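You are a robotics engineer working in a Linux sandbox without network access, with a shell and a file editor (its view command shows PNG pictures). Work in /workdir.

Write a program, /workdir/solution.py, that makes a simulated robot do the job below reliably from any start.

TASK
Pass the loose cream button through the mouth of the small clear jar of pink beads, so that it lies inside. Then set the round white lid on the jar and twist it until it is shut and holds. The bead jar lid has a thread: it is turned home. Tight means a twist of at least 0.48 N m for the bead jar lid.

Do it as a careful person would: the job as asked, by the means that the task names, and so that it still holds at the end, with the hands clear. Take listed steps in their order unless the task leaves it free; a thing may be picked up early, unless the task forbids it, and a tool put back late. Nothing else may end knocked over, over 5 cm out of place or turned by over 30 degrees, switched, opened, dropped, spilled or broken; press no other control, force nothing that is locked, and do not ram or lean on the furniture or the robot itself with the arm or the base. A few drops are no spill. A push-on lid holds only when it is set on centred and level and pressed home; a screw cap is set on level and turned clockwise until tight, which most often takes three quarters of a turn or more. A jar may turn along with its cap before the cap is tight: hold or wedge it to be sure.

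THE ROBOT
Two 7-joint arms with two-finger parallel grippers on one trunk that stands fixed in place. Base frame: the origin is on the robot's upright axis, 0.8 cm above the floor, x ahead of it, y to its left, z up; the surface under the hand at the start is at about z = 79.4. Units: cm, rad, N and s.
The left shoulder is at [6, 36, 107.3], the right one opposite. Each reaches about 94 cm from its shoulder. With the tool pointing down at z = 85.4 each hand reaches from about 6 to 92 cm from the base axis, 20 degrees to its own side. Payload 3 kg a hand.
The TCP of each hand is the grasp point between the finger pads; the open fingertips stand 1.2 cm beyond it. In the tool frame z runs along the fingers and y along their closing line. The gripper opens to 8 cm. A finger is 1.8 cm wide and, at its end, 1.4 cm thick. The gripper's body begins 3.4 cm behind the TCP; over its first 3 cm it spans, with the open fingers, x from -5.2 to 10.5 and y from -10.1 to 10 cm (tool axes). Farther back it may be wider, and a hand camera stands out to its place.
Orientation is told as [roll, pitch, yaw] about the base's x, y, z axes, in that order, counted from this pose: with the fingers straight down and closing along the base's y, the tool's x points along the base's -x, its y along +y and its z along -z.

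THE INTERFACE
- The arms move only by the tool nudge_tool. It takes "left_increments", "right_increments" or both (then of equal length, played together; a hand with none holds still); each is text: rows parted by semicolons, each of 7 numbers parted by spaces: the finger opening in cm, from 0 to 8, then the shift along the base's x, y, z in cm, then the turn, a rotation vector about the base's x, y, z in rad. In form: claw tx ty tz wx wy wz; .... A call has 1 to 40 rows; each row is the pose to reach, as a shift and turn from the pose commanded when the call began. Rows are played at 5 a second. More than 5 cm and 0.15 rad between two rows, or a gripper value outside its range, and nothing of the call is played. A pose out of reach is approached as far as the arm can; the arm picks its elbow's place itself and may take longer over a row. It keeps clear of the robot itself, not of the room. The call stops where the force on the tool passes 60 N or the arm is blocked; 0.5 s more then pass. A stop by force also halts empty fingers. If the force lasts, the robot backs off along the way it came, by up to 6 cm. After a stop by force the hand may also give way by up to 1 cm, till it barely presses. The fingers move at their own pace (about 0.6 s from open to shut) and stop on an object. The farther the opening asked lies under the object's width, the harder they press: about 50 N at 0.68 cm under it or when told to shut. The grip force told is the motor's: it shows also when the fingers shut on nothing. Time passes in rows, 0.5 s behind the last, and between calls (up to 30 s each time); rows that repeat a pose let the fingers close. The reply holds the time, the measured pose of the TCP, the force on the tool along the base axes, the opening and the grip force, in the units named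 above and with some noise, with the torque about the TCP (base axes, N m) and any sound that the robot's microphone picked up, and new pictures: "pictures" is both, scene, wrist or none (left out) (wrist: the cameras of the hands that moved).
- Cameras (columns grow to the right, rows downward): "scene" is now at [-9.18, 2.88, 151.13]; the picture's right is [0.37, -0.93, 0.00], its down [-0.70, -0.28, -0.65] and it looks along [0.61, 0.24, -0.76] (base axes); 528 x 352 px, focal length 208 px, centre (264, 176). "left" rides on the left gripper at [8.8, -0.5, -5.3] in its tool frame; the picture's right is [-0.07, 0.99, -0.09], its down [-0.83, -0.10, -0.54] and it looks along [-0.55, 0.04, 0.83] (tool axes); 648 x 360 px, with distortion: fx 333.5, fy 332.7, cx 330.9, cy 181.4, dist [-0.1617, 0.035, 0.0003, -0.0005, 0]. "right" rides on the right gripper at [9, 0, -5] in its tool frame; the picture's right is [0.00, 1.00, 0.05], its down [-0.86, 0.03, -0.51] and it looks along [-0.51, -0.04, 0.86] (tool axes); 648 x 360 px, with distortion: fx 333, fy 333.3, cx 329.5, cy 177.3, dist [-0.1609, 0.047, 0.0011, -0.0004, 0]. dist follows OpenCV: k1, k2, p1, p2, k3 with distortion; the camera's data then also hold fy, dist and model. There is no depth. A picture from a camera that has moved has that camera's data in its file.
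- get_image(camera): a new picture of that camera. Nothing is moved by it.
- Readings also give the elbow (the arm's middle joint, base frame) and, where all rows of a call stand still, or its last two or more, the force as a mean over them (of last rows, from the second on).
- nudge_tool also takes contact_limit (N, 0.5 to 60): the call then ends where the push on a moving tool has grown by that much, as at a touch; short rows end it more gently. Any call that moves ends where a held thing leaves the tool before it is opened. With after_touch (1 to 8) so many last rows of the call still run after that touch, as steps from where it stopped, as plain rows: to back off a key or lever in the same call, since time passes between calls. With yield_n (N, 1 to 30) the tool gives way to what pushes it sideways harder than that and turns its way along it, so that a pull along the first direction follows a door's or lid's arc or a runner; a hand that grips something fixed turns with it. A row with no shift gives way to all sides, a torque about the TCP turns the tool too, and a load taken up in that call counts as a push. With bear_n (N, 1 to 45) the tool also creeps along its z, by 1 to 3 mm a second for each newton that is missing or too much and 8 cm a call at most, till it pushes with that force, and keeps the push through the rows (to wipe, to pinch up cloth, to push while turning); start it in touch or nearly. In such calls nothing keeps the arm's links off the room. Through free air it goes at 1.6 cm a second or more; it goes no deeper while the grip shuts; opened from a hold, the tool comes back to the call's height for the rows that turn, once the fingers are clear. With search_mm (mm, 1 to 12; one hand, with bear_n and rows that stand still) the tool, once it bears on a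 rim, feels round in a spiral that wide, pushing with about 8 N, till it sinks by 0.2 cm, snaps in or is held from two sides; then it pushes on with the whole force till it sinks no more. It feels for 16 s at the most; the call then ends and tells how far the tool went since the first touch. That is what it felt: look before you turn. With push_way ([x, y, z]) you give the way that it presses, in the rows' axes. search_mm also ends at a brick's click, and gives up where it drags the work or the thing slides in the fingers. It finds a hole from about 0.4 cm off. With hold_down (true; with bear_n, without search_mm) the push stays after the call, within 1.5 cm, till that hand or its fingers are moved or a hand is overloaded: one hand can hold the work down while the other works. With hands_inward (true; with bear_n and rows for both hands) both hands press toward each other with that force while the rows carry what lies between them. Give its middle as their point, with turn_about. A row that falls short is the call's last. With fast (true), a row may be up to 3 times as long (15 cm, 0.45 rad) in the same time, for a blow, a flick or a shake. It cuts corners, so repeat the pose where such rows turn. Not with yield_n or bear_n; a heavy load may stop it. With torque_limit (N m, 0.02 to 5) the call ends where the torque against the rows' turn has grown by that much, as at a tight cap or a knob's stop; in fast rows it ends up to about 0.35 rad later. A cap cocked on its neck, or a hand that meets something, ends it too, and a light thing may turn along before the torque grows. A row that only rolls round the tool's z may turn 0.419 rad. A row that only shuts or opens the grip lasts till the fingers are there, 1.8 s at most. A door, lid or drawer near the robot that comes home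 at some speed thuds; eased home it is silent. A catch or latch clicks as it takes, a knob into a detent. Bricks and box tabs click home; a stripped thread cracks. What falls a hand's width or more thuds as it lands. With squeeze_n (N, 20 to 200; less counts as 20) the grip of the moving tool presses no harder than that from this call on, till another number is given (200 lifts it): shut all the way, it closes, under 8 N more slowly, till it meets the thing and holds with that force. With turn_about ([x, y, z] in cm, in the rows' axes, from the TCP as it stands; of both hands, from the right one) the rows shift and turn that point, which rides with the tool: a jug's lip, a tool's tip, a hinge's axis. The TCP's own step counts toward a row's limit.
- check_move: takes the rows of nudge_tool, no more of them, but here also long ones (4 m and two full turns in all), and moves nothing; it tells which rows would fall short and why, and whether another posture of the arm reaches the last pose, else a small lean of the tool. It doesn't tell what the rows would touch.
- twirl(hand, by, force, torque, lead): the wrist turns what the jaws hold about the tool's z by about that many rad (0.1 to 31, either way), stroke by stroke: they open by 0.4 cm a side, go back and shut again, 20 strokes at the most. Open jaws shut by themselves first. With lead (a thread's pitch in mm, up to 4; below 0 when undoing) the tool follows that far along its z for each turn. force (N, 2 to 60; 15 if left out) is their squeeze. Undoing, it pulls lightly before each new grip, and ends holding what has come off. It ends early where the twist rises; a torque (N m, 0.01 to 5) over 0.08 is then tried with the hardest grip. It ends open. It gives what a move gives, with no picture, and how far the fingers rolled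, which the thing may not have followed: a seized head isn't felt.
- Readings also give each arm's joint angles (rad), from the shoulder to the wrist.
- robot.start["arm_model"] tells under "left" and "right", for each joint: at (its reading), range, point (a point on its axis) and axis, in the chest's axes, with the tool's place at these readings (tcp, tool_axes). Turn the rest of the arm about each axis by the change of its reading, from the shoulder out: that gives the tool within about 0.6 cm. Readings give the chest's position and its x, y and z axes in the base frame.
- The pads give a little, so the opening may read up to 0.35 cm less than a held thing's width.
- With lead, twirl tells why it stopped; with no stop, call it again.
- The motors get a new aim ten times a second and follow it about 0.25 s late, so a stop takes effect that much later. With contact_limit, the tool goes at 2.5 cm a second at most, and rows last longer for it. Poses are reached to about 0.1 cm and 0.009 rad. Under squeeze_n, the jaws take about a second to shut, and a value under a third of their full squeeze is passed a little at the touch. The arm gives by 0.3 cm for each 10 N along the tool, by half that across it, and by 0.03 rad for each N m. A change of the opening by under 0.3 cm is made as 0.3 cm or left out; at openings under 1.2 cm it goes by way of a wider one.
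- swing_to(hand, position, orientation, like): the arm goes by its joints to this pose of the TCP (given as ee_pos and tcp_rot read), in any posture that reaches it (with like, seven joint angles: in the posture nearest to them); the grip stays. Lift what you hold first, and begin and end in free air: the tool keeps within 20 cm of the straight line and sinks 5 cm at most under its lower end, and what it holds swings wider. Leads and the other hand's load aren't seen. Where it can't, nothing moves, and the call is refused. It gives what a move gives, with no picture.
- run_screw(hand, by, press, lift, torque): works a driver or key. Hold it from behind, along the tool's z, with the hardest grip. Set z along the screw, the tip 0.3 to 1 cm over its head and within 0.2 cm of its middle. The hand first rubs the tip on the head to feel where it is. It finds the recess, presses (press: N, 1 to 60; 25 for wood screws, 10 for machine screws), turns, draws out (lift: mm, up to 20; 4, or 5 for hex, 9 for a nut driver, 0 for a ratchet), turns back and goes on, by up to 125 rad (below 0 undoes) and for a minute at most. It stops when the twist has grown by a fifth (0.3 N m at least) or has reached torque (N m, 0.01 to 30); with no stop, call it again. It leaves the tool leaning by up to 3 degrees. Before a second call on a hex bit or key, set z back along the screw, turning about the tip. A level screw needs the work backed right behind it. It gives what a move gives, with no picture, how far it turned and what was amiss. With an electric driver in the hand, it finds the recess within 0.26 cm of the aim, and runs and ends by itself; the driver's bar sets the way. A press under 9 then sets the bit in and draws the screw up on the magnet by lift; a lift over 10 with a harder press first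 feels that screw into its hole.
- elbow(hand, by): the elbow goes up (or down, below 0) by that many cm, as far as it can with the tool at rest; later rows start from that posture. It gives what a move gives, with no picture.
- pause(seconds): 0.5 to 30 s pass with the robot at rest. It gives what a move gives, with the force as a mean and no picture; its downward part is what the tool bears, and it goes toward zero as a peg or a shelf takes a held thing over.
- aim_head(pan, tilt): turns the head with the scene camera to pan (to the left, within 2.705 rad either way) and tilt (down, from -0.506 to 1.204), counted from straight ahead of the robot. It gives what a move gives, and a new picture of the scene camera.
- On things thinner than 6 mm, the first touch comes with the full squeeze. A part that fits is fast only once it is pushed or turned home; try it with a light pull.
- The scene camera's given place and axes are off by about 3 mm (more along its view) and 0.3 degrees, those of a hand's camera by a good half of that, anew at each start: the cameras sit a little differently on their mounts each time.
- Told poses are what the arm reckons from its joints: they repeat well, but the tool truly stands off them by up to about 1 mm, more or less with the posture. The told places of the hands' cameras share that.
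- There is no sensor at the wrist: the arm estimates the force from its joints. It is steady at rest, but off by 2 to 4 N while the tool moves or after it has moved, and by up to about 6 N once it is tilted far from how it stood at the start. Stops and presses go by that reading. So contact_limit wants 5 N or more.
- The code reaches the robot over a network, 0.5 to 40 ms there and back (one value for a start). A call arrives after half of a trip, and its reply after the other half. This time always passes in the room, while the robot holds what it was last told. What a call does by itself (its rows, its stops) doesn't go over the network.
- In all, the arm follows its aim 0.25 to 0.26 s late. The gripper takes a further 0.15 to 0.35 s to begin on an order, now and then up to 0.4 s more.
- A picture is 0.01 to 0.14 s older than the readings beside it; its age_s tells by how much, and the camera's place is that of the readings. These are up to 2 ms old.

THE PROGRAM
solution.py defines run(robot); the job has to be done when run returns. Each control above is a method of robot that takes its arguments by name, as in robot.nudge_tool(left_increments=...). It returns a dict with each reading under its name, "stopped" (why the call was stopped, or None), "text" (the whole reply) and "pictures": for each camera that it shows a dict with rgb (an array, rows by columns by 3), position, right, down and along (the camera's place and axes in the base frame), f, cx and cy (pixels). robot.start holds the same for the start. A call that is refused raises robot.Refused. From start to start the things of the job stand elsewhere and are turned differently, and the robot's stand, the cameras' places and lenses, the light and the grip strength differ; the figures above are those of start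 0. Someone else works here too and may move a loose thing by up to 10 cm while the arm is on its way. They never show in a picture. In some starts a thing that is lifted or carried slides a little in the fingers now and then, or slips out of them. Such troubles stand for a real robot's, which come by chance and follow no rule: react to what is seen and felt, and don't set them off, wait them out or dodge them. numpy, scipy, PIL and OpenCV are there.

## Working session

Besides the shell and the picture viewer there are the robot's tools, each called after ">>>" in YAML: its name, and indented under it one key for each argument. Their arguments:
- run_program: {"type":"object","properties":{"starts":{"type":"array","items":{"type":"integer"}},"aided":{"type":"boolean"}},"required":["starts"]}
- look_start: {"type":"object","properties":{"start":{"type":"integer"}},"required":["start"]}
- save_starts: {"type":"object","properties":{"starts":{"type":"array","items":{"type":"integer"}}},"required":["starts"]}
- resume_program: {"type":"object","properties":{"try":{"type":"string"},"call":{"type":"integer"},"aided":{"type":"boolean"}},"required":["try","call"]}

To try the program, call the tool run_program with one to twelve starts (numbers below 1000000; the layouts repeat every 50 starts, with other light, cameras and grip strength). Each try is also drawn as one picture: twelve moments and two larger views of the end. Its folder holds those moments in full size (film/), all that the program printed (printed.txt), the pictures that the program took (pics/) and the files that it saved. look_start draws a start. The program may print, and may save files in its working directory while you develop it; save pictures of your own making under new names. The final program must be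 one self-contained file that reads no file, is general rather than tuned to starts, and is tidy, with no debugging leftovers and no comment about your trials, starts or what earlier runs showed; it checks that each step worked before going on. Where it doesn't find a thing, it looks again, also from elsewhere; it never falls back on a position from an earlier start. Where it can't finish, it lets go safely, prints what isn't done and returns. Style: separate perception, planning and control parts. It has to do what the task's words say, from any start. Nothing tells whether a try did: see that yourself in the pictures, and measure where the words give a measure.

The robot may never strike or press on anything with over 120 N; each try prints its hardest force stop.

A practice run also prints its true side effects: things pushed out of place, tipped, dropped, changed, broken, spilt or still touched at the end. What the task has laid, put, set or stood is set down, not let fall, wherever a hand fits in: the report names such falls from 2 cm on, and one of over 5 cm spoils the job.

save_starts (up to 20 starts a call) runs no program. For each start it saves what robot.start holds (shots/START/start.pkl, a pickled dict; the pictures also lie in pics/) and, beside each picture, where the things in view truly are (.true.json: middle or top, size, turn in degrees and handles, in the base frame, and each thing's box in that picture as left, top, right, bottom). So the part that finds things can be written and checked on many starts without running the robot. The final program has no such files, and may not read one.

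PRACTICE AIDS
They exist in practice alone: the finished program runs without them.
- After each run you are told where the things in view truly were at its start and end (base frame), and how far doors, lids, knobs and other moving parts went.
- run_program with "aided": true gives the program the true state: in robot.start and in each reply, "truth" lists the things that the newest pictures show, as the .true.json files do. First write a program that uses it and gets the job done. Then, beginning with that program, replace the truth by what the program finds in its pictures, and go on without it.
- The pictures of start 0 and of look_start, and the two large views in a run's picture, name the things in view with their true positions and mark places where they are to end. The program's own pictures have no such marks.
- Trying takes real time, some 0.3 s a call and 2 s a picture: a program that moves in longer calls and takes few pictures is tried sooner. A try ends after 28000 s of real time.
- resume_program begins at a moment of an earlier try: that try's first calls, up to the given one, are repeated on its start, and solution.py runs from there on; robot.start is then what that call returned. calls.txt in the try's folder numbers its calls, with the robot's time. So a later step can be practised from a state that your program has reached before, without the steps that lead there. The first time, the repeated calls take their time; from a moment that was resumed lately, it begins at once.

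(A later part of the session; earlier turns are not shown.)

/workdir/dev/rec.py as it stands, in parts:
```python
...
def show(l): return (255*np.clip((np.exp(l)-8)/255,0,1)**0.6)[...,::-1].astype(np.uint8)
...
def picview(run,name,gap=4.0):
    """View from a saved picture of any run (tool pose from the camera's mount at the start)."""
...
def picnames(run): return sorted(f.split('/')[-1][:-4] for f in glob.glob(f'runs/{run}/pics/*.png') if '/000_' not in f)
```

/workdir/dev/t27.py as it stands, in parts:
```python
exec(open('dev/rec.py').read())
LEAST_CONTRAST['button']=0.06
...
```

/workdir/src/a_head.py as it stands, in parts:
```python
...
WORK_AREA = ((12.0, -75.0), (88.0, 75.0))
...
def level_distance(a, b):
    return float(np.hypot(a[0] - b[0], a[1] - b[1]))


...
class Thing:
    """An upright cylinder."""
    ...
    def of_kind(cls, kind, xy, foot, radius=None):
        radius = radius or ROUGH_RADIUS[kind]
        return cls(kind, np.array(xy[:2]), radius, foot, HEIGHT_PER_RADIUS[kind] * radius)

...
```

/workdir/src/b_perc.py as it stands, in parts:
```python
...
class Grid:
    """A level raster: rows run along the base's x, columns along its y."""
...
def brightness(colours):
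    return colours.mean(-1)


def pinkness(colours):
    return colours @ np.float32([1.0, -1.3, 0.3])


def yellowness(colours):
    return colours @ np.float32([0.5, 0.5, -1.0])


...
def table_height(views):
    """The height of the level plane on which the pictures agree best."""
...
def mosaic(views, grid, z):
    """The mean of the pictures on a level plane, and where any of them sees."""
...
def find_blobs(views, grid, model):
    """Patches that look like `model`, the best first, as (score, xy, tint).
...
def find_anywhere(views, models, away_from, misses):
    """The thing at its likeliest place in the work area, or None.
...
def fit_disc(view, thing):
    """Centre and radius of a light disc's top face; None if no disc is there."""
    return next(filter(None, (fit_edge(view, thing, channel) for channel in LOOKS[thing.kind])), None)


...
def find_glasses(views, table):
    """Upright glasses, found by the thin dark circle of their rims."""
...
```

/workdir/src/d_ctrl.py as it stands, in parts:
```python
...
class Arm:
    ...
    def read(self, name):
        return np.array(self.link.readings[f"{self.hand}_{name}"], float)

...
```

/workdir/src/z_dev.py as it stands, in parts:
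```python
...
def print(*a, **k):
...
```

View /workdir/view/check_068.png

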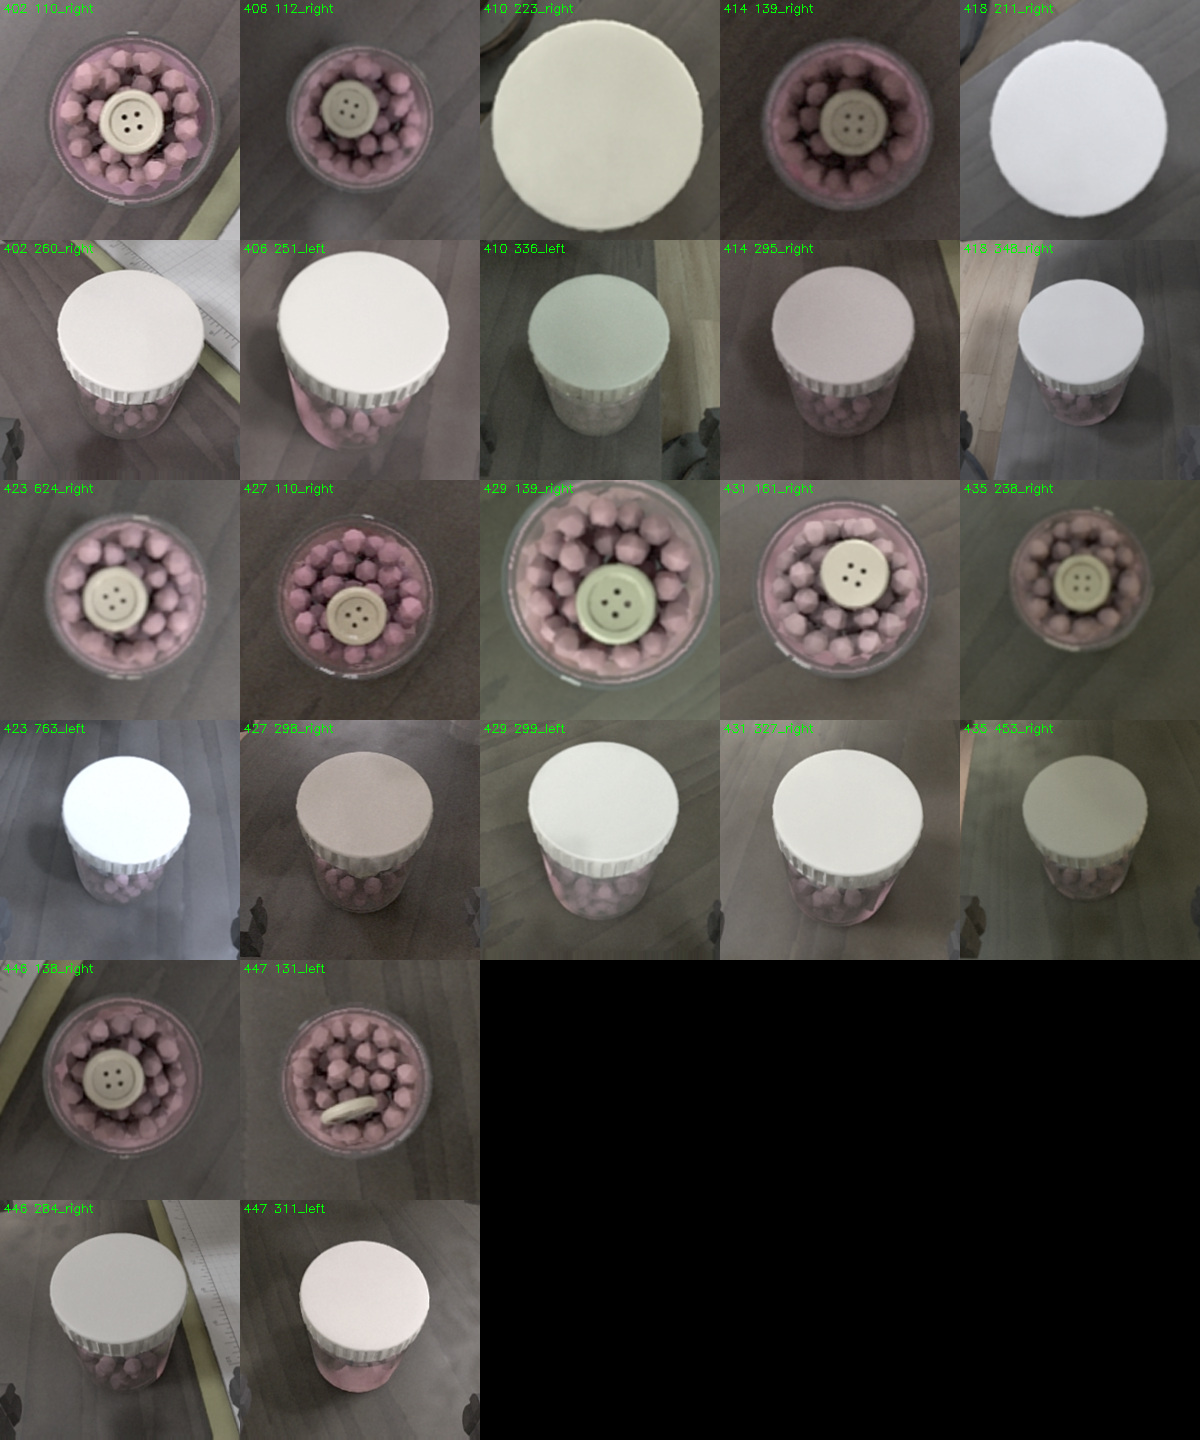

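```bash
cd /workdir && cat src/d_ctrl.py
```

```text
# =============================================================================
# Control
# =============================================================================

class Setback(Exception):
    """A step has not worked."""


class Link:
    """The robot, with its newest readings."""

    def __init__(self, robot):
        self.robot, self.readings = robot, dict(robot.start)

    def call(self, control, **arguments):
        try:
            reply = getattr(self.robot, control)(**arguments)
        except self.robot.Refused as refusal:
            raise Setback(f"{control} was refused: {refusal}") from refusal
        self.readings.update(reply)
        dev_reply(control, arguments, reply)  # DEV
        return reply


class Arm:
    """One arm with its gripper and its camera."""

    def __init__(self, link, hand):
        self.link, self.hand = link, hand
        self.yaw = 0.0                      # as last commanded, not wrapped
        self.opening = WIDE_OPEN            # as last commanded
        self.camera_error = np.zeros(2)     # along and across the hand's heading, once measured
        self.dead_ends = 0                  # places that it could not reach in the present step
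        self.build = Build(hand, link.readings, self.pose.position, self.axes)

    def read(self, name):
        return np.array(self.link.readings[f"{self.hand}_{name}"], float)

    @property
    def axes(self):
        return Rotation.from_euler("xyz", self.read("tcp_rot")).as_matrix() @ FINGERS_DOWN

    @property
    def pose(self):
        _, lean, yaw = self.read("tcp_rot")
        return Pose(self.read("ee_pos"), np.unwrap([self.yaw, yaw])[1], lean)

    @property
    def gap(self):
        return float(self.read("finger_gap"))

    @property
    def holding(self):
        return self.opening == 0 and self.gap > 0.15

    def twist_about(self, axis):
        """The torque on the hand about an upright axis."""
        lever = self.pose.position - at(axis, 0.0)
        return float(self.read("ft_torque")[2] + np.cross(lever / 100, self.read("contact_force"))[2])

    def look(self):
        self.link.call("pause", seconds=0.5)
        picture = self.link.call("get_image", camera=self.hand)["pictures"][self.hand]
        return View(picture, self.pose.position, self.axes, self.gap)

    def _rows(self, poses):
        """Rows that lead through the poses, after levelling the hand if it has been left askew."""
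        askew, *changes = ([*(pose.position - self.pose.position),
                            *Rotation.from_matrix(pose.axes @ self.axes.T).as_rotvec()] for pose in (self.pose, *poses))
        levelling = np.linspace(np.zeros(6), askew, int(np.linalg.norm(askew) / 0.06) + 1)[1:]
        rows = (" ".join(f"{value:.4f}" for value in (self.opening, *change)) for change in (*levelling, *changes))
        return {f"{self.hand}_increments": "; ".join(rows)}

    def _steps(self, corners, stride, turn):
        legs = zip([self.pose, *corners], corners)
        return [step for start, end in legs for step in start.steps_to(end, stride, turn)]

    def can_follow(self, corners):
        reply = self.link.call("check_move", **self._rows(self._steps(corners, 15.0, 0.6)))
        return "every row is in reach" in reply["text"]

    def play(self, poses, **options):
        """Run through closely spaced poses; tell why that stopped, if it did."""
        for first in range(0, len(poses), 20):
            reply = self.link.call("nudge_tool", **self._rows(poses[first:first + 20]), **options)
            self.yaw = self.pose.yaw
            if reply["stopped"]:
                return reply["stopped"]
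            if "out of reach" in reply["text"]:
                raise self.dead_end("falls short of its goal")
        return None

    def move(self, *corners, **options):
        """Go straight from corner to corner; nothing may be in the way."""
        pace = (2.0, 0.1) if self.holding else (4.0, 0.13)
        stopped = self.play(self._steps(corners, *pace), **options)
        if stopped:
            raise Setback(stopped)

    def dead_end(self, why):
        self.dead_ends += 1
        return Setback(f"the {self.hand} hand {why}")

    def swing_to(self, goal):
        """Go by the joints, into an easy posture."""
        stopped = self.link.call("swing_to", hand=self.hand, position=goal.position.tolist(),
                                 orientation=[0.0, goal.lean, goal.yaw], like=self.build.easy_posture)["stopped"]
        self.yaw = goal.yaw
        if stopped:
            raise Setback(stopped)

    def move_gently(self, goal):
        self.move(goal, contact_limit=10)

    def settle_on(self, goal):
        """Take out what is left of the error after a move."""
        for _ in range(3):
            if level_distance(self.pose.position, goal.position) > 0.03:
                self.move(goal)

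    def lower(self, onto, force=6.0, stride=0.15):
        """Sink slowly toward a pose below; tell whether something was touched."""
        stopped = self.play(self._steps([onto], stride, 0.1), contact_limit=force)
        if stopped and "as much as was asked" not in stopped:
            raise Setback(stopped)
        return bool(stopped)

    def rise(self, by):
        self.move(self.pose.shifted(by * UP))

    def end_press(self):
        """Take back the arm's aim, which a press leaves up to a centimetre below the hand."""
        self.play([self.pose.shifted(UP)])

    def turn_about(self, axis, angle):
        """Turn on by a small angle about an upright axis, and stand till the forces are steady."""
        row = f"{self.opening:.2f} 0 0 0 0 0 {angle:.4f}"
        pivot = [*map(float, axis - self.pose.position[:2]), 0.0]
        reply = self.link.call("nudge_tool", **{f"{self.hand}_increments": "; ".join([row] * 4)}, turn_about=pivot)
        if reply["stopped"]:
            raise Setback(reply["stopped"])

    def stand(self, **options):
        row = f"{self.opening:.2f} 0 0 0 0 0 0"
        self.link.call("nudge_tool", **{f"{self.hand}_increments": "; ".join([row] * 3)}, **options)

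    def set_fingers(self, opening, **options):
        self.opening = min(opening, WIDE_OPEN)
        self.stand(**options)

    def ease_open(self):
        """Take off the squeeze first, then open by small steps."""
        gap = self.gap
        for more in (0.05, 0.4, 0.8):
            self.set_fingers(gap + more)

    def release(self, thing):
        """Let go of a thing; if it clings to a pad, set it back and rub it off."""
        watched = self.holding and not thing.on_edge
        self.ease_open()
        for rub in (-0.4 * UP, 0.8 * heading(self.pose.yaw), -0.4 * UP):
            if not (watched and self._drags(thing)):
                return
            print("   !! clings")  # DEV
            self.set_fingers(0.0, squeeze_n=20)
            self.ease_open()
            place = self.pose
            self.move(place.shifted(rub))
            self.move(place)

    def _drags(self, thing):
        """Open the fingers further; tell whether the thing goes along with one of them."""
        before, gap = self.look(), self.gap
        self.set_fingers(gap + 1.2)
        return has_shifted(before, self.look(), thing, self.axes[:, 1] * (self.gap - gap) / 2)

    def grip(self, thing, force):
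        self.set_fingers(0.0, squeeze_n=force)
        self.check_grip(thing)

    def check_grip(self, thing):
        if abs(self.gap + PAD_GIVE - 2 * thing.radius) > 0.3 + 0.1 * thing.radius:
            raise Setback(f"the {thing.kind} is not between the fingers (they are {self.gap:.2f} cm apart)")


class Job:
    """The steps of the task."""

    def __init__(self, robot):
        self.link = Link(robot)
        self.arms = [Arm(self.link, hand) for hand in ("left", "right")]
        self.scene = Scene()
        self.surveys = 0
        self.setbacks = 0           # in the present step
        self.button_taken = False
        self.seat_height = None     # of the lid, before it is turned
        self.turned = 0.0
        self.holds_tried = []       # yaws from which the jar has been held
        self.way_back = {}          # for each arm that is at a thing: how to put it down or let go of it

    def run(self):
        steps = [("putting the button into the jar", self.put_button_in),
                 ("setting the lid on the jar", self.seat_lid),
                 ("turning the lid home", self.turn_lid_home),
                 ("tightening the lid", self.tighten_lid)]
        while steps and self.attempt(*steps[0]):
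            steps.pop(0)
        self.attempt("taking the hands away", self.rest_arms)
        print("Not done: " + ", ".join(name for name, _ in steps) if steps else "The job is done.")

    def attempt(self, name, step):
        for arm in self.arms:
            arm.dead_ends = 0
        self.setbacks = 0
        while self.setbacks < ATTEMPTS:
            try:
                self.let_go()
                step()
                print("   ok:", name, self.link.readings["clock"])  # DEV
                return True
            except Exception as setback:  # Whatever has gone wrong, the hands are to let go first.
                if not isinstance(setback, Setback): import traceback; print("BUG", traceback.format_exc())  # DEV
                print(f"Setback in {name}: {setback}")
                self.setbacks += 1
        return False

    def in_turn(self, options):
        """The options in their order of merit; after repeated setbacks others come first."""
        skip = (0, 0, 5, 10, 3)[self.setbacks % 5] % max(len(options), 1)
        return options[skip:] + options[:skip]

    # ---- Getting about ------------------------------------------------------

    def route(self, arm, goal, start=None):
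        return route(arm.build.shape(WIDE_OPEN), start or arm.pose, goal, self.scene)

    def travel(self, arm, goal):
        """Cross over the things, then come down among them with care."""
        *crossing, _ = self.route(arm, goal)
        arm.move(*crossing)
        if crossing[-1].position[2] > goal.position[2]:
            arm.move_gently(goal)

    def rest_arms(self, but=None):
        for arm in self.arms:
            rest = rest_pose(arm.build)
            if arm is but or np.linalg.norm(arm.pose.position - rest.position) < 1.0:
                continue
            if self.scene.table is None:
                arm.rise(max(rest.position[2] - 6.0 - arm.pose.position[2], 0.0))
            else:
                self.travel(arm, drawn_back(arm.build, arm.pose, self.scene))
            try:
                arm.swing_to(rest)
            except Setback:
                arm.move(rest)

    def let_go(self):
        """Put down what is carried and draw the hands back from the things."""
        for arm in reversed(list(self.way_back)):
            self.way_back[arm]()
            del self.way_back[arm]

    # ---- Finding things -----------------------------------------------------

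    def survey(self, *needed):
        """Look over the whole table, unless the places of these things are known."""
        scene = self.scene
        if all(getattr(scene, kind) for kind in needed):
            return
        self.rest_arms()
        shift = SURVEY_SHIFTS[self.surveys % len(SURVEY_SHIFTS)]
        self.surveys += 1
        views = []
        for poses in survey_poses([arm.build for arm in self.arms], shift):
            # The hand that goes outward moves first.
            for arm, pose in sorted(zip(self.arms, poses), key=lambda pair: -abs(pair[1].position[1])):
                arm.opening = WIDE_OPEN
                arm.move(pose)
                views.append(arm.look())
        if scene.table is None:
            scene.table = table_height(views)
        scene.glasses = find_glasses(views, scene.table)
        for kind in needed:
            if getattr(scene, kind) is None:
                away_from = scene.obstacles() if kind == "button" else ()
                thing = find_anywhere(views, scene.models(kind), away_from, scene.misses(kind))
                if thing is None:
                    raise Setback(f"the {kind} is nowhere to be seen")
                setattr(scene, kind, thing)
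        scene.glasses = [glass for glass in scene.glasses if level_distance(glass.xy, scene.jar.xy) > glass.radius]
        if scene.middle is None:
            scene.middle = np.mean([getattr(scene, kind).xy for kind in needed], 0)
        print("   survey", round(scene.table, 2), [(t.kind, t.xy) for t in scene.obstacles()])  # DEV

    def way_to_look(self, arm, thing, yaw, height=LOOK_HEIGHTS[0]):
        """Corners of a way that ends with the camera right over a thing."""
        pose = arm.build.looking_from(at(thing.xy, self.scene.table + height), yaw, 0.15)
        *crossing, _ = self.route(arm, pose)
        return [*crossing, pose.shifted(UP * rise_to_clear(arm.build.shape(WIDE_OPEN), [pose], self.scene))]

    def sight(self, arm, thing, yaw):
        """Bring the camera right over a thing, which may have been moved; tell where it shows."""
        heights, recentred = list(LOOK_HEIGHTS), 0
        while heights and recentred < 4:
            arm.move(*self.way_to_look(arm, thing, yaw, heights.pop(0)))
            view = arm.look()
            xy = find_near(view, thing, 2.0)
            if xy is None:
                xy = find_near(view, thing, 13.0)
            if xy is None:
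                continue
            if level_distance(xy, thing.xy) > 0.8:
                thing.xy, heights, recentred = xy, list(LOOK_HEIGHTS), recentred + 1
            elif outline := fit_outline(view, replace(thing, xy=xy)):
                xy, thing.radius = outline
                if thing.kind == "button":
                    self.scene.ledges = find_ledges(view, replace(thing, xy=xy))
                return xy
        self.scene.lose(thing)
        raise Setback(f"the {thing.kind} is no longer where it was")

    def locate(self, arm, thing):
        """Measure a thing's place; the first time from opposite sides, for the camera's own error."""
        bearing = arm.build.bearing(thing.xy)
        sides = sorted((bearing - np.pi / 2, bearing + np.pi / 2), key=lambda yaw: abs(yaw - arm.pose.yaw))
        yaws = [yaw for yaw in self.in_turn(sides) if arm.can_follow(self.way_to_look(arm, thing, yaw))]
        if not yaws:
            raise arm.dead_end(f"cannot look down on the {thing.kind}")
        if thing.on_edge:
            self.tip_over(arm, thing, yaws[0])
        frame = np.array([heading(yaws[0])[:2], heading(yaws[0] + np.pi / 2)[:2]])
        seen = self.sight(arm, thing, yaws[0])
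        if len(yaws) == 2 and not arm.camera_error.any() and arm.can_follow(self.way_to_look(arm, thing, yaws[1])):
            error = frame @ (seen - self.sight(arm, thing, yaws[1])) / 2
            if np.linalg.norm(error) > 0.7:
                raise Setback(f"the {thing.kind} has moved between two looks")
            arm.camera_error = error
        thing.xy = seen - arm.camera_error @ frame
< truncated lines 342-410 >
...return
        raise arm.dead_end(f"cannot lay the {thing.kind} aside")

    def set_down(self, arm, thing, place):
        """Bring the hand to `place` and let go of the thing there, unless it has slipped out."""
        arm.set_fingers(0.0)
        if arm.holding:
            if level_distance(arm.pose.position, place.position) > 0.5:
                arm.move(*self.route(arm, place)[:-1])
            arm.lower(place.shifted(-0.6 * UP), force=7.0)
        thing.xy, thing.foot = arm.pose.position[:2], self.scene.table
        arm.release(thing)

    def release_lid(self, arm):
        arm.release(self.scene.lid)
        arm.end_press()

    # ---- The button ---------------------------------------------------------

    def put_button_in(self):
        scene = self.scene
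        if self.button_taken and self.sees_button_inside():
            return
        self.survey("jar", "lid", "button")
        button, jar = scene.button, scene.jar
        self.hand_over(button, self.take_button)
        arm = self.carrier_for(button)
        self.locate(arm, jar)
        self.locate(arm, button)
        held = self.take_button(arm, self.reach_for(arm, button))
        self.locate(arm, jar)
        arm.check_grip(button)
        yaw = free_yaw(arm.build, arm.pose.yaw, scene)
        on_rim = Pose.placing((held[0], 0.0, FINGERTIP), at(jar.xy, jar.top), yaw)
        self.travel(arm, on_rim.shifted(1.5 * UP))
        arm.settle_on(on_rim.shifted(1.5 * UP))
        self.check_in_place(arm, jar, 1.5)
        if not arm.lower(on_rim.shifted(-1.3 * UP), force=5.0):
            raise Setback("the fingers do not meet the jar's rim")
        arm.rise(0.3)
        del self.way_back[arm]
        arm.set_fingers(arm.gap + 0.6)
        button.xy = jar.xy
        dev_check("rim", jar, scene.table)  # DEV
        if not self.sees_button_inside():
            raise Setback("the button does not show in the jar")

    def take_button(self, arm, grasp):
        """Feel for the table on both sides of the button, and grip it just above."""
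        scene = self.scene
        # The button's height is rough until the touch, and so is its place when it is seen at a slant.
        self.check_in_place(arm, scene.button, 2.0)
        if not arm.lower(grasp.shifted(-2.5 * UP), stride=0.06):
            raise Setback("the fingers do not meet the table")
        if not self.button_taken:
            scene.shift_level(arm.pose.fingertip_height - scene.table)
        arm.rise(0.08)
        held = self.pick_up(arm, scene.button, 20)
        self.button_taken = True
        return held

    def sees_button_inside(self):
        self.survey("jar")
        scene, arm = self.scene, self.arm_at(self.scene.jar)
        self.locate(arm, scene.jar)
        inside = shows_button_inside(arm.look(), scene.jar, scene.button or scene.models("button")[0])
        if inside:
            scene.button = None
        return inside

    def arm_at(self, thing):
        """The arm that is at work near a thing, unless the other one reaches it much better."""
        def effort(arm):
            return arm.dead_ends, arm.build.strain(thing.xy) + (level_distance(arm.pose.position, thing.xy) > 12.0)

        arm = min(self.arms, key=effort)
        self.rest_arms(but=arm)
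        return arm

    # ---- The lid ------------------------------------------------------------

    def seat_lid(self):
        scene = self.scene
        self.survey("jar", "lid")
        lid, jar = scene.lid, scene.jar
        if not scene.jar_is_covered:
            self.hand_over(lid, self.take_lid)
        arm = self.carrier_for(lid)
        ready = self.lid_lies_ready(arm)
        if not ready and not self.plan_turnover(arm, [lid.xy]):
            held = self.take_lid(arm, self.reach_for(arm, lid, for_jar=False))
            if scene.jar_is_covered and self.lid_has_caught(arm):
                self.leave_lid_on_jar(arm, held, least_depth=0.0)
                return
            self.lay_lid_aside(arm, held)
            ready = self.lid_lies_ready(arm)
        if not ready:
            self.turn_lid_over(arm)
        dev_flip(self, arm)  # DEV
        jar.resize(lid.radius)
        self.locate(arm, jar)
        grasp = self.reach_for(arm, lid, leans=[0.0])
        self.check_in_place(arm, lid, 0.8)
        held = self.take_lid(arm, grasp)
        jar.xy = jar.xy + dev_offset()  # DEV
        self.lower_onto_neck(arm, held)
        self.leave_lid_on_jar(arm, held, least_depth=SEATED_DEPTH)

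    def lid_lies_ready(self, arm):
        """Measure the lid's place; tell whether it lies on the table, top up, with room for the hand."""
        scene = self.scene
        self.locate(arm, scene.lid)
        return (not scene.jar_is_covered and not shows_hollow(arm.look(), scene.lid)
                and bool(top_grasps(arm.build, scene.lid, scene, leans=[0.0])))

    def take_lid(self, arm, grasp):
        if arm.lower(grasp) and arm.pose.position[2] > grasp.position[2] + 0.35:
            raise Setback("the fingers have come down on the lid")
        held = self.pick_up(arm, self.scene.lid, 40)
        self.scene.jar.resize(self.scene.lid.radius)
        return held

    def plan_turnover(self, arm, spots):
        """The best of these spots for turning the lid over, and the strokes there; None if none will do."""
        for spot, strokes in turnovers(arm.build, self.scene, spots)[:25]:
            first, *others = chain(*strokes)
            if arm.can_follow(self.route(arm, first) + others):
                return spot, strokes
        return None

    def lay_lid_aside(self, arm, held):
        """Take the lid to a spot with room for any work on it."""
        plan = self.plan_turnover(arm, bare_spots(self.scene))
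        if not plan:
            raise arm.dead_end("finds no free spot for the lid")
        self.lay_aside(arm, self.scene.lid, held, [plan[0]])

    def turn_lid_over(self, arm):
        """Right a lid that has fallen on its back."""
        lid = self.scene.lid
        plan = self.plan_turnover(arm, [lid.xy])
        if not plan:
            raise arm.dead_end("has no room to turn the lid over")
        _, strokes = plan
        print("   !! turn over", lid.xy, round(strokes[0][0].yaw, 2), [round(s[k].lean, 2) for s in strokes for k in (0, 3)])  # DEV
        self.travel(arm, strokes[0][1])
        for grasp, *aloft, release in strokes:
            arm.set_fingers(lid.opening)
            arm.move_gently(grasp)
            self.way_back[arm] = arm.ease_open
            arm.grip(lid, 25)
            self.way_back[arm] = partial(self.set_down, arm, lid, release)
            lid.on_edge = not lid.on_edge
            arm.move(*aloft)
            self.let_go()
        if not self.lid_lies_ready(arm):
            raise Setback("the lid still lies on its back")

    def lower_onto_neck(self, arm, held):
        """Set the lid on the jar's rim at one spot after another, till it sinks over the neck."""
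        jar, lid = self.scene.jar, self.scene.lid
        on_rim = Pose.placing(held, at(jar.xy, jar.top), free_yaw(arm.build, arm.pose.yaw, self.scene))
        self.travel(arm, on_rim.shifted(1.2 * UP))
        for offset in (np.zeros(3), *SEATING_PLAY * spokes(6)):
            arm.check_grip(lid)
            self.check_in_place(arm, jar, 1.5)
            arm.settle_on(on_rim.shifted(offset).at_height(arm.pose.position[2]))
            if not arm.lower(on_rim.shifted(offset - 2 * NECK_DEPTH * lid.radius * UP)):
                raise Setback("the lid does not meet the jar")
            print("   touch", offset[:2], np.round(arm.pose.position - on_rim.position, 2), arm.read("contact_force"))  # DEV
            if on_rim.position[2] - arm.pose.position[2] > SEATED_DEPTH * lid.radius or self.lid_has_caught(arm):
                return
        raise Setback("the lid does not go over the jar's neck")

    def lid_has_caught(self, arm):
        """Lift the lid a little; if the jar comes along, set it down again."""
        before, start = arm.look(), arm.pose
        arm.rise(0.8)
        caught = has_shifted(before, arm.look(), self.scene.jar, arm.pose.position - start.position)
        if caught:
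            arm.lower(start.shifted(-0.3 * UP))
        return caught

    def leave_lid_on_jar(self, arm, held, least_depth):
        """Let go of the lid, and feel whether it lies round the neck."""
        scene, jar, lid = self.scene, self.scene.jar, self.scene.lid
        lid.xy, lid.foot = arm.pose.to_base(held)[:2], jar.top - NECK_DEPTH * lid.radius
        self.seat_height, self.turned = lid.foot, 0.0
        self.way_back[arm] = partial(self.release_lid, arm)
        self.let_go()
        self.feel_lid_top(arm)
        if jar.top - lid.foot < least_depth * lid.radius:
            raise Setback("the lid lies on the rim, not round the neck")
        jar.xy, scene.lid_seated = lid.xy, True
        self.seat_height = max(self.seat_height, lid.foot)

    def feel_lid_top(self, arm):
        """Measure the lid's height by a light press of the fingertips on its middle."""
        scene, lid = self.scene, self.scene.lid
        above = Pose(at(lid.xy, lid.top + FINGERTIP + 1.2), arm.pose.yaw)
        arm.move(arm.pose.at_height(above.position[2]), above)
        arm.set_fingers(NEARLY_SHUT)
        if not arm.lower(above.at_height(scene.jar.top - 0.4 + FINGERTIP)):
            scene.lose(lid)
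            scene.lid_seated = False
            raise Setback("the lid is not on the jar")
        lid.foot = arm.pose.fingertip_height - lid.height
        print("   lid below rim", round(scene.jar.top - lid.foot, 2), round((scene.jar.top - lid.foot) / lid.radius, 3))  # DEV
        arm.rise(1.0)

    def locate_closed_jar(self):
        """Find the jar anew, by its lid; give the arm that has looked."""
        self.survey("lid")
        arm = self.arm_at(self.scene.lid)
        self.locate(arm, self.scene.lid)
        self.scene.jar.xy = self.scene.lid.xy
        return arm

    def turn_lid_home(self):
        """Turn the lid down its thread from above, bearing on it so that the jar stands still."""
        if not self.scene.lid_seated:
            self.seat_lid()
        arm, lid = self.locate_closed_jar(), self.scene.lid
        first, last = turning_arc(arm.build, self.scene)
        if first - last < 0.3:
            raise arm.dead_end("has no room to turn the lid")
        while self.turned < TURN_HOME - 0.01:
            stroke = min(first - last, TURN_HOME / 2, TURN_HOME - self.turned)
            arm.set_fingers(lid.opening)
            self.travel(arm, Pose(at(lid.xy, lid.top - LID_GRIP_DEPTH + FINGERTIP), first))
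            self.way_back[arm] = partial(self.release_lid, arm)
            arm.grip(lid, 40)
            before = arm.pose
            self.turned += stroke
            arm.move(replace(before, yaw=before.yaw - stroke), bear_n=15)
            lid.foot += arm.pose.position[2] - before.position[2]
            print("   stroke", np.round(arm.pose.position - before.position, 2), arm.read("contact_force"))  # DEV
            self.let_go()
        self.feel_lid_top(arm)
        if lid.foot > self.seat_height - 0.12:
            self.scene.lid_seated = False
            raise Setback("the thread has not drawn the lid down")

    def tighten_lid(self):
        """Hold the jar with one hand and twist the lid tight with the other."""
        self.locate_closed_jar()
        self.rest_arms()
        jar, lid = self.scene.jar, self.scene.lid
        holder, hold, twister, twist = self.plan_tightening()
        self.come_beside(holder, hold.poses(jar.xy)[0])
        self.check_in_place(holder, lid, 1.0)
        self.close_in(holder, *hold.poses(jar.xy), release=partial(holder.release, lid))
        holder.grip(jar, 200)
        beside, wound_up = twist.poses(jar.xy, TWIST_STROKE / 2)
        self.come_beside(twister, beside)
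        self.close_in(twister, beside, wound_up, release=twister.ease_open)
        twists = [self.twist_stroke(holder, twister)]
        # The jar may slip round in the holding fingers for a while before it holds.
        while len(twists) < 16 and twists[-1] < TWIST_AIM and np.sum(np.array(twists) > TWIST_ENOUGH) < 2:
            twister.ease_open()
            twister.set_fingers(lid.opening)
            twister.move_gently(wound_up)
            twists.append(self.twist_stroke(holder, twister))
        if max(twists) < TWIST_ENOUGH:
            raise Setback("the lid does not get tight")
        self.let_go()
        self.check_in_place(holder, lid, 1.5)
        print(f"The lid is tightened with {max(twists):.2f} N m.")

    def plan_tightening(self):
        """The best grasps on the jar and the lid that the arms reach, from a side not tried yet."""
        options = [(merit, holder, hold, twister, twist)
                   for holder, twister in (self.arms, self.arms[::-1])
                   for merit, hold, twist in tightening_grasps(holder.build, twister.build, self.scene)]
        options.sort(key=lambda option: (self.holds_tried.count(option[2].yaw), -option[0]))
        axis = self.scene.jar.xy
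        for _, holder, hold, twister, twist in options:
            ways = ((holder, hold.poses(axis)),
                    (twister, twist.poses(axis, TWIST_STROKE / 2) + twist.poses(axis, -TWIST_STROKE / 2)[1:]))
            if all(arm.can_follow(self.route(arm, poses[0]) + poses[1:]) for arm, poses in ways):
                print("   plan", round(_, 2), holder.hand, np.round([*vars(hold).values(), *vars(twist).values()], 2))  # DEV
                self.holds_tried.append(hold.yaw)
                return holder, hold, twister, twist
        raise Setback("the hands cannot both get at the jar")

    def come_beside(self, arm, beside):
        arm.set_fingers(WIDE_OPEN)
        self.travel(arm, beside)

    def close_in(self, arm, beside, grasp, release):
        def back_off():
            if arm.holding:
                release()
            arm.set_fingers(WIDE_OPEN)
            arm.move(beside)

        self.way_back[arm] = back_off
        arm.move_gently(grasp)
        arm.settle_on(grasp)

    def twist_stroke(self, holder, twister):
        """Turn the lid on in small steps; give the greatest twist that both hands have felt."""
        axis = self.scene.jar.xy
        idle = [arm.twist_about(axis) for arm in (holder, twister)]
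        twister.grip(self.scene.lid, 200)
        turned, twist, most = 0.0, 0.0, 0.0
        while turned < TWIST_STROKE and twist < TWIST_AIM:
            step = 0.03 if twist < 0.3 else 0.012
            twister.turn_about(axis, -step)
            turned += step
            felt = [idle[0] - holder.twist_about(axis), twister.twist_about(axis) - idle[1]]
            print("%.2f/%.2f" % tuple(felt), end=" ")  # DEV
            twist = min(felt)
            most = max(most, twist)
        print(holder.gap, twister.gap, holder.read("grasp_force"), holder.read("contact_force"))  # DEV
        return most


def run(robot):
    Job(robot).run()
```

```bash
cd /workdir && cat runs/068_start423/printed.txt; ls runs/068_start423/pics | grep png | head -130 | tr '\n' ' '
```

```text
Setback in putting the button into the jar: the button is nowhere to be seen
Setback in putting the button into the jar: the button is nowhere to be seen
Setback in putting the button into the jar: the button is nowhere to be seen
Setback in putting the button into the jar: the button is nowhere to be seen
Setback in putting the button into the jar: the button is nowhere to be seen
Setback in putting the button into the jar: the button is nowhere to be seen
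Setback in putting the button into the jar: the button is nowhere to be seen
Setback in putting the button into the jar: the button is nowhere to be seen
Setback in putting the button into the jar: the button is nowhere to be seen
Setback in putting the button into the jar: the button is nowhere to be seen
Setback in putting the button into the jar: the button is nowhere to be seen
Setback in putting the button into the jar: the button is nowhere to be seen
Setback in putting the button into the jar: the button is nowhere to be seen
Setback in putting the button into the jar: the button is nowhere to be seen
Setback in putting the button into the jar: the button is nowhere to be seen
Setback in putting the button into the jar: the button is nowhere to be seen
Setback in putting the button into the jar: the button is nowhere to be seen
The lid is tightened with 0.86 N m.
The job is done.
000_left.png 000_right.png 000_scene.png 008_left.png 011_right.png 015_left.png 018_right.png 022_right.png 025_left.png 029_left.png 032_right.png 041_left.png 045_right.png 048_left.png 052_right.png 056_right.png 059_left.png 063_left.png 066_right.png 075_right.png 078_left.png 082_right.png 085_left.png 089_right.png 092_left.png 096_right.png 099_left.png 108_left.png 111_right.png 114_left.png 118_right.png 121_right.png 124_left.png 128_left.png 131_right.png 139_left.png 143_right.png 146_left.png 149_right.png 153_right.png 156_left.png 159_left.png 163_right.png 171_right.png 174_left.png 178_right.png 181_left.png 184_right.png 187_left.png 191_right.png 194_left.png 202_left.png 205_right.png 208_left.png 212_right.png 215_right.png 218_left.png 221_left.png 225_right.png 233_left.png 236_right.png 239_left.png 242_right.png 246_right.png 249_left.png 252_left.png 255_right.png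 263_right.png 266_left.png 269_right.png 272_left.png 276_right.png 279_left.png 282_right.png 285_left.png 293_left.png 296_right.png 299_left.png 302_right.png 305_right.png 309_left.png 312_left.png 315_right.png 323_left.png 326_right.png 329_left.png 332_right.png 335_right.png 338_left.png 342_left.png 345_right.png 352_right.png 356_left.png 359_right.png 362_left.png 365_right.png 368_left.png 371_right.png 374_left.png 382_left.png 385_right.png 388_left.png 391_right.png 394_right.png 397_left.png 401_left.png 404_right.png 411_left.png 414_right.png 418_left.png 421_right.png 424_right.png 427_left.png 430_left.png 433_right.png 441_right.png 444_left.png 447_right.png 450_left.png 453_right.png 456_left.png 459_right.png 462_left.png 470_left.png 473_right.png 476_left.png 479_right.png 482_right.png 485_left.png 488_left.png 
```

```bash
cd /workdir && cat > dev/t28.py <<'E'
exec(open('dev/rec.py').read())
run='068_start423'; N=picnames(run); t=(64.6,12.4)
for s in (0,1,2,17):
    vs=[picview(run,k,8.0) for k in N[8*s:8*s+8]]
    if s==0: table=table_height(vs); print('table',table)
    print('survey',s,'table',table_height(vs),'glasses',[(g.xy,g.radius) for g in find_glasses(vs,table)])
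    for kind in ('jar','lid'): print(kind,find_anywhere(vs,[Thing.of_kind(kind,(0,0),table)],(),[]))
    m=Thing.of_kind('button',(0,0),table)
    B=find_blobs(vs,Grid(*WORK_AREA,0.2),m)
    for i,(sc,xy,tint) in enumerate(B[:14]):
        near=sorted(vs,key=lambda v:level_distance(v.eye,xy))[:4]
        print('  rank',i,'score',round(sc,2),xy,'tint',round(yellowness(tint),2),round(pinkness(tint),2),[fit_disc(v,replace(m,xy=xy)) is not None for v in near], '<<<' if level_distance(xy,t)<1.5 else '')
    if s==0:
        c,seen=mosaic(vs,Grid(*WORK_AREA,0.12),table+.3); cv2.imwrite('view/m423.png',show(c)[::-1,::-1])
E
python dev/t28.py
```

```text
table 69.79441343641842
survey 0 table 69.79441343641842 glasses []
jar Thing(kind='jar', xy=array([58.39, -1.33]), radius=2.65, foot=69.79441343641842, height=6.678, on_edge=False)
lid Thing(kind='lid', xy=array([ 60.09, -14.87]), radius=2.65, foot=69.79441343641842, height=1.219, on_edge=False)
  rank 0 score 0.96 [64.34 12.3 ] tint 0.04 0.02 [True, True, True, True] <<<
  rank 1 score 0.34 [ 80.4 -53.9] tint -0.01 0.16 [True, False, True, False] 
  rank 2 score 0.16 [ 76.38 -49.7 ] tint -0.06 0.02 [False, False, False, False] 
  rank 3 score 0.15 [ 85.  -65.2] tint -0.17 -0.01 [False, False, False, False] 
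survey 1 table 69.84157590081614 glasses []
jar Thing(kind='jar', xy=array([58.3 , -1.36]), radius=2.65, foot=69.79441343641842, height=6.678, on_edge=False)
lid Thing(kind='lid', xy=array([ 60.15, -14.83]), radius=2.65, foot=69.79441343641842, height=1.219, on_edge=False)
  rank 0 score 0.97 [64.44 12.36] tint 0.0 0.03 [True, True, True, True] <<<
  rank 1 score 0.28 [ 80.33 -54.03] tint -0.05 0.2 [False, True, True, False] 
  rank 2 score 0.25 [ 85.27 -66.33] tint -0.17 0.01 [False, False, False, False] 
  rank 3 score 0.18 [ 76.26 -49.83] tint -0.1 0.03 [False, False, False, False] 
  rank 4 score 0.17 [ 51.28 -68.19] tint 0.07 0.12 [False, False, False, False] 
survey 2 table 69.7017036919964 glasses []
jar Thing(kind='jar', xy=array([58.22, -1.31]), radius=2.65, foot=69.79441343641842, height=6.678, on_edge=False)
lid Thing(kind='lid', xy=array([ 60.08, -14.9 ]), radius=2.65, foot=69.79441343641842, height=1.219, on_edge=False)
  rank 0 score 1.0 [64.32 12.32] tint -0.01 -0.02 [True, True, True, False] <<<
  rank 1 score 0.38 [ 78.86 -55.91] tint -0.02 0.12 [False, False, False, True] 
survey 17 table 69.70163776547402 glasses []
jar Thing(kind='jar', xy=array([58.21, -1.27]), radius=2.65, foot=69.79441343641842, height=6.678, on_edge=False)
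lid Thing(kind='lid', xy=array([ 60.07, -14.89]), radius=2.65, foot=69.79441343641842, height=1.219, on_edge=False)
  rank 0 score 0.98 [64.32 12.32] tint 0.06 0.02 [True, True, True, False] <<<
  rank 1 score 0.41 [ 78.88 -55.92] tint 0.02 0.14 [False, False, False, False] 
  rank 2 score 0.16 [ 83.67 -24.53] tint 0.16 -0.04 [False, False, False, False] 
  rank 3 score 0.15 [ 17.68 -35.84] tint 0.15 0.1 [False, False, False, False] 
```

View /workdir/view/m423.png

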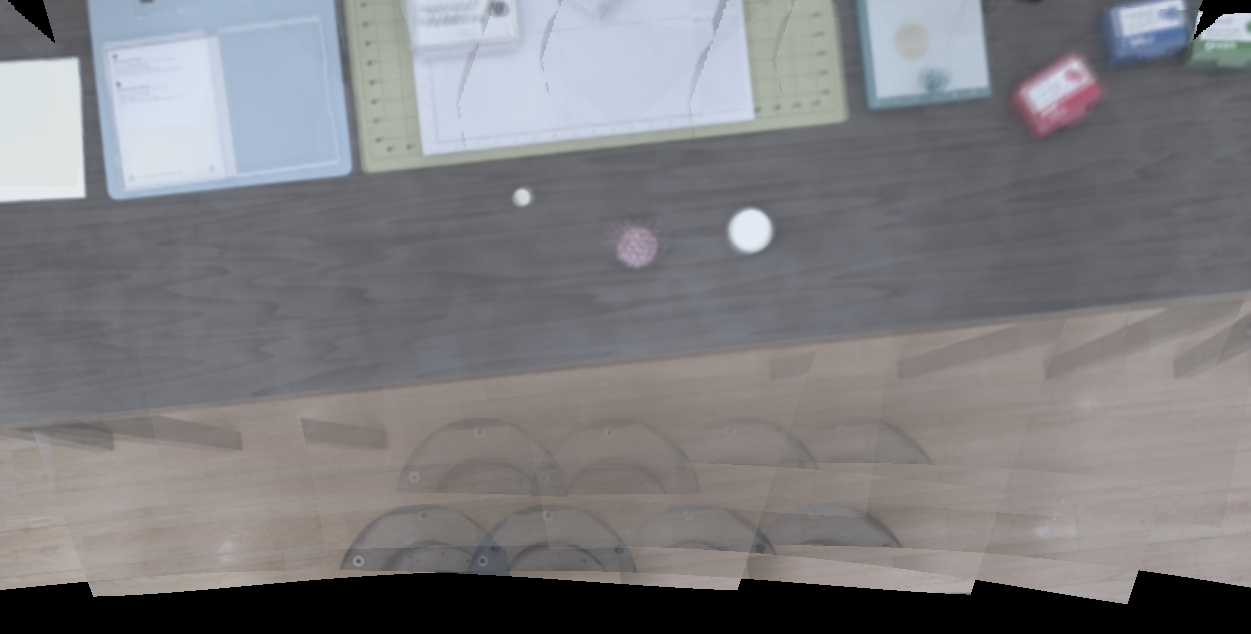

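```bash
cd /workdir && cat dev/t23.py; nproc; ls runs | wc -l; ls runs/068_start423; ls runs/068_start423/pics | head
```

```text
exec(open('dev/rec.py').read())
from multiprocessing import Pool
cv2.setNumThreads(1)
def job(n):
    out=[]
    for r in pickle.load(open(f'runs/{n}/rec.pkl','rb')):
        if r['f']=='find_anywhere' and isinstance(r['args'][0],dict) and r['args'][0]['kind']=='button' and 'button' in r['truth']:
            m=Thing(**r['args'][0]); t=r['truth']['button']['centre']
            C=[(round(x,2),th) for x,th in candidates(view(r),m) if x>0.01]
            true=max([x for x,th in C if level_distance(th.xy,t)<1.5],default=0)
            return n,true,[(x,th.xy.round(0).tolist(),th.on_edge) for x,th in C if level_distance(th.xy,t)>=1.5]
names=[f.split('/')[1] for f in sorted(glob.glob('runs/0[2-5]*/rec.pkl'))]
names=list({n.split('start')[1]:n for n in names}.values())
with Pool(4) as p: R=[r for r in p.map(job,names) if r]
print(len(R),np.sort([r[1] for r in R])[:8])
for r in R:
    if r[2]: print(r)
2
206
calls.txt
film
film.png
pics
printed.txt
solution.py
000_left.json
000_left.png
000_right.json
000_right.png
000_scene.json
000_scene.png
008_left.json
008_left.png
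011_right.json
011_right.png
```

```bash
cd /workdir && cat > dev/t29.py <<'E'
exec(open('dev/rec.py').read())
from multiprocessing import Pool
cv2.setNumThreads(1)
def job(run):
  try:
    N=picnames(run)
    if len(N)<8 or int(N[7][:3])>45: return None
    vs=[picview(run,k,8.0) for k in N[:8]]
    table=table_height(vs); m=Thing.of_kind('button',(0,0),table); g=Grid(*WORK_AREA,0.2)
    B=find_blobs(vs,g,m)[:8]
    c,seen=mosaic(vs,g,m.top); sh=c[seen]
    white=np.median(sh[brightness(sh)>=np.percentile(brightness(sh),97)],0)
    out=[]
    for sc,xy,tint in B:
        near=sorted(vs,key=lambda v:level_distance(v.eye,xy))[:4]
        out.append((sc,xy,tint+white,sum(fit_disc(v,replace(m,xy=xy)) is not None for v in near)))
    J=[(sc,xy,tint) for sc,xy,tint in find_blobs(vs,g,Thing.of_kind('jar',(0,0),table))[:8]]
    return run,table,sh[brightness(sh)>=np.percentile(brightness(sh),75)][::3].astype(np.float32),out,white,J
  except Exception as e: print(run,e)
names=sorted(f.split('/')[1] for f in glob.glob('runs/0[2-6]*') if len(picnames(f.split('/')[1]))>8 and int(picnames(f.split('/')[1])[7][:3])<45)
names=list({n.split('start')[1]:n for n in names}.values())
with Pool(2) as p: R=[r for r in p.map(job,names) if r]
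pickle.dump(R,open('dev/tints.pkl','wb')); print(len(R))
E
time python dev/t29.py
```

```text
134
real	2m32.709s
user	4m42.416s
sys	0m9.859s
```

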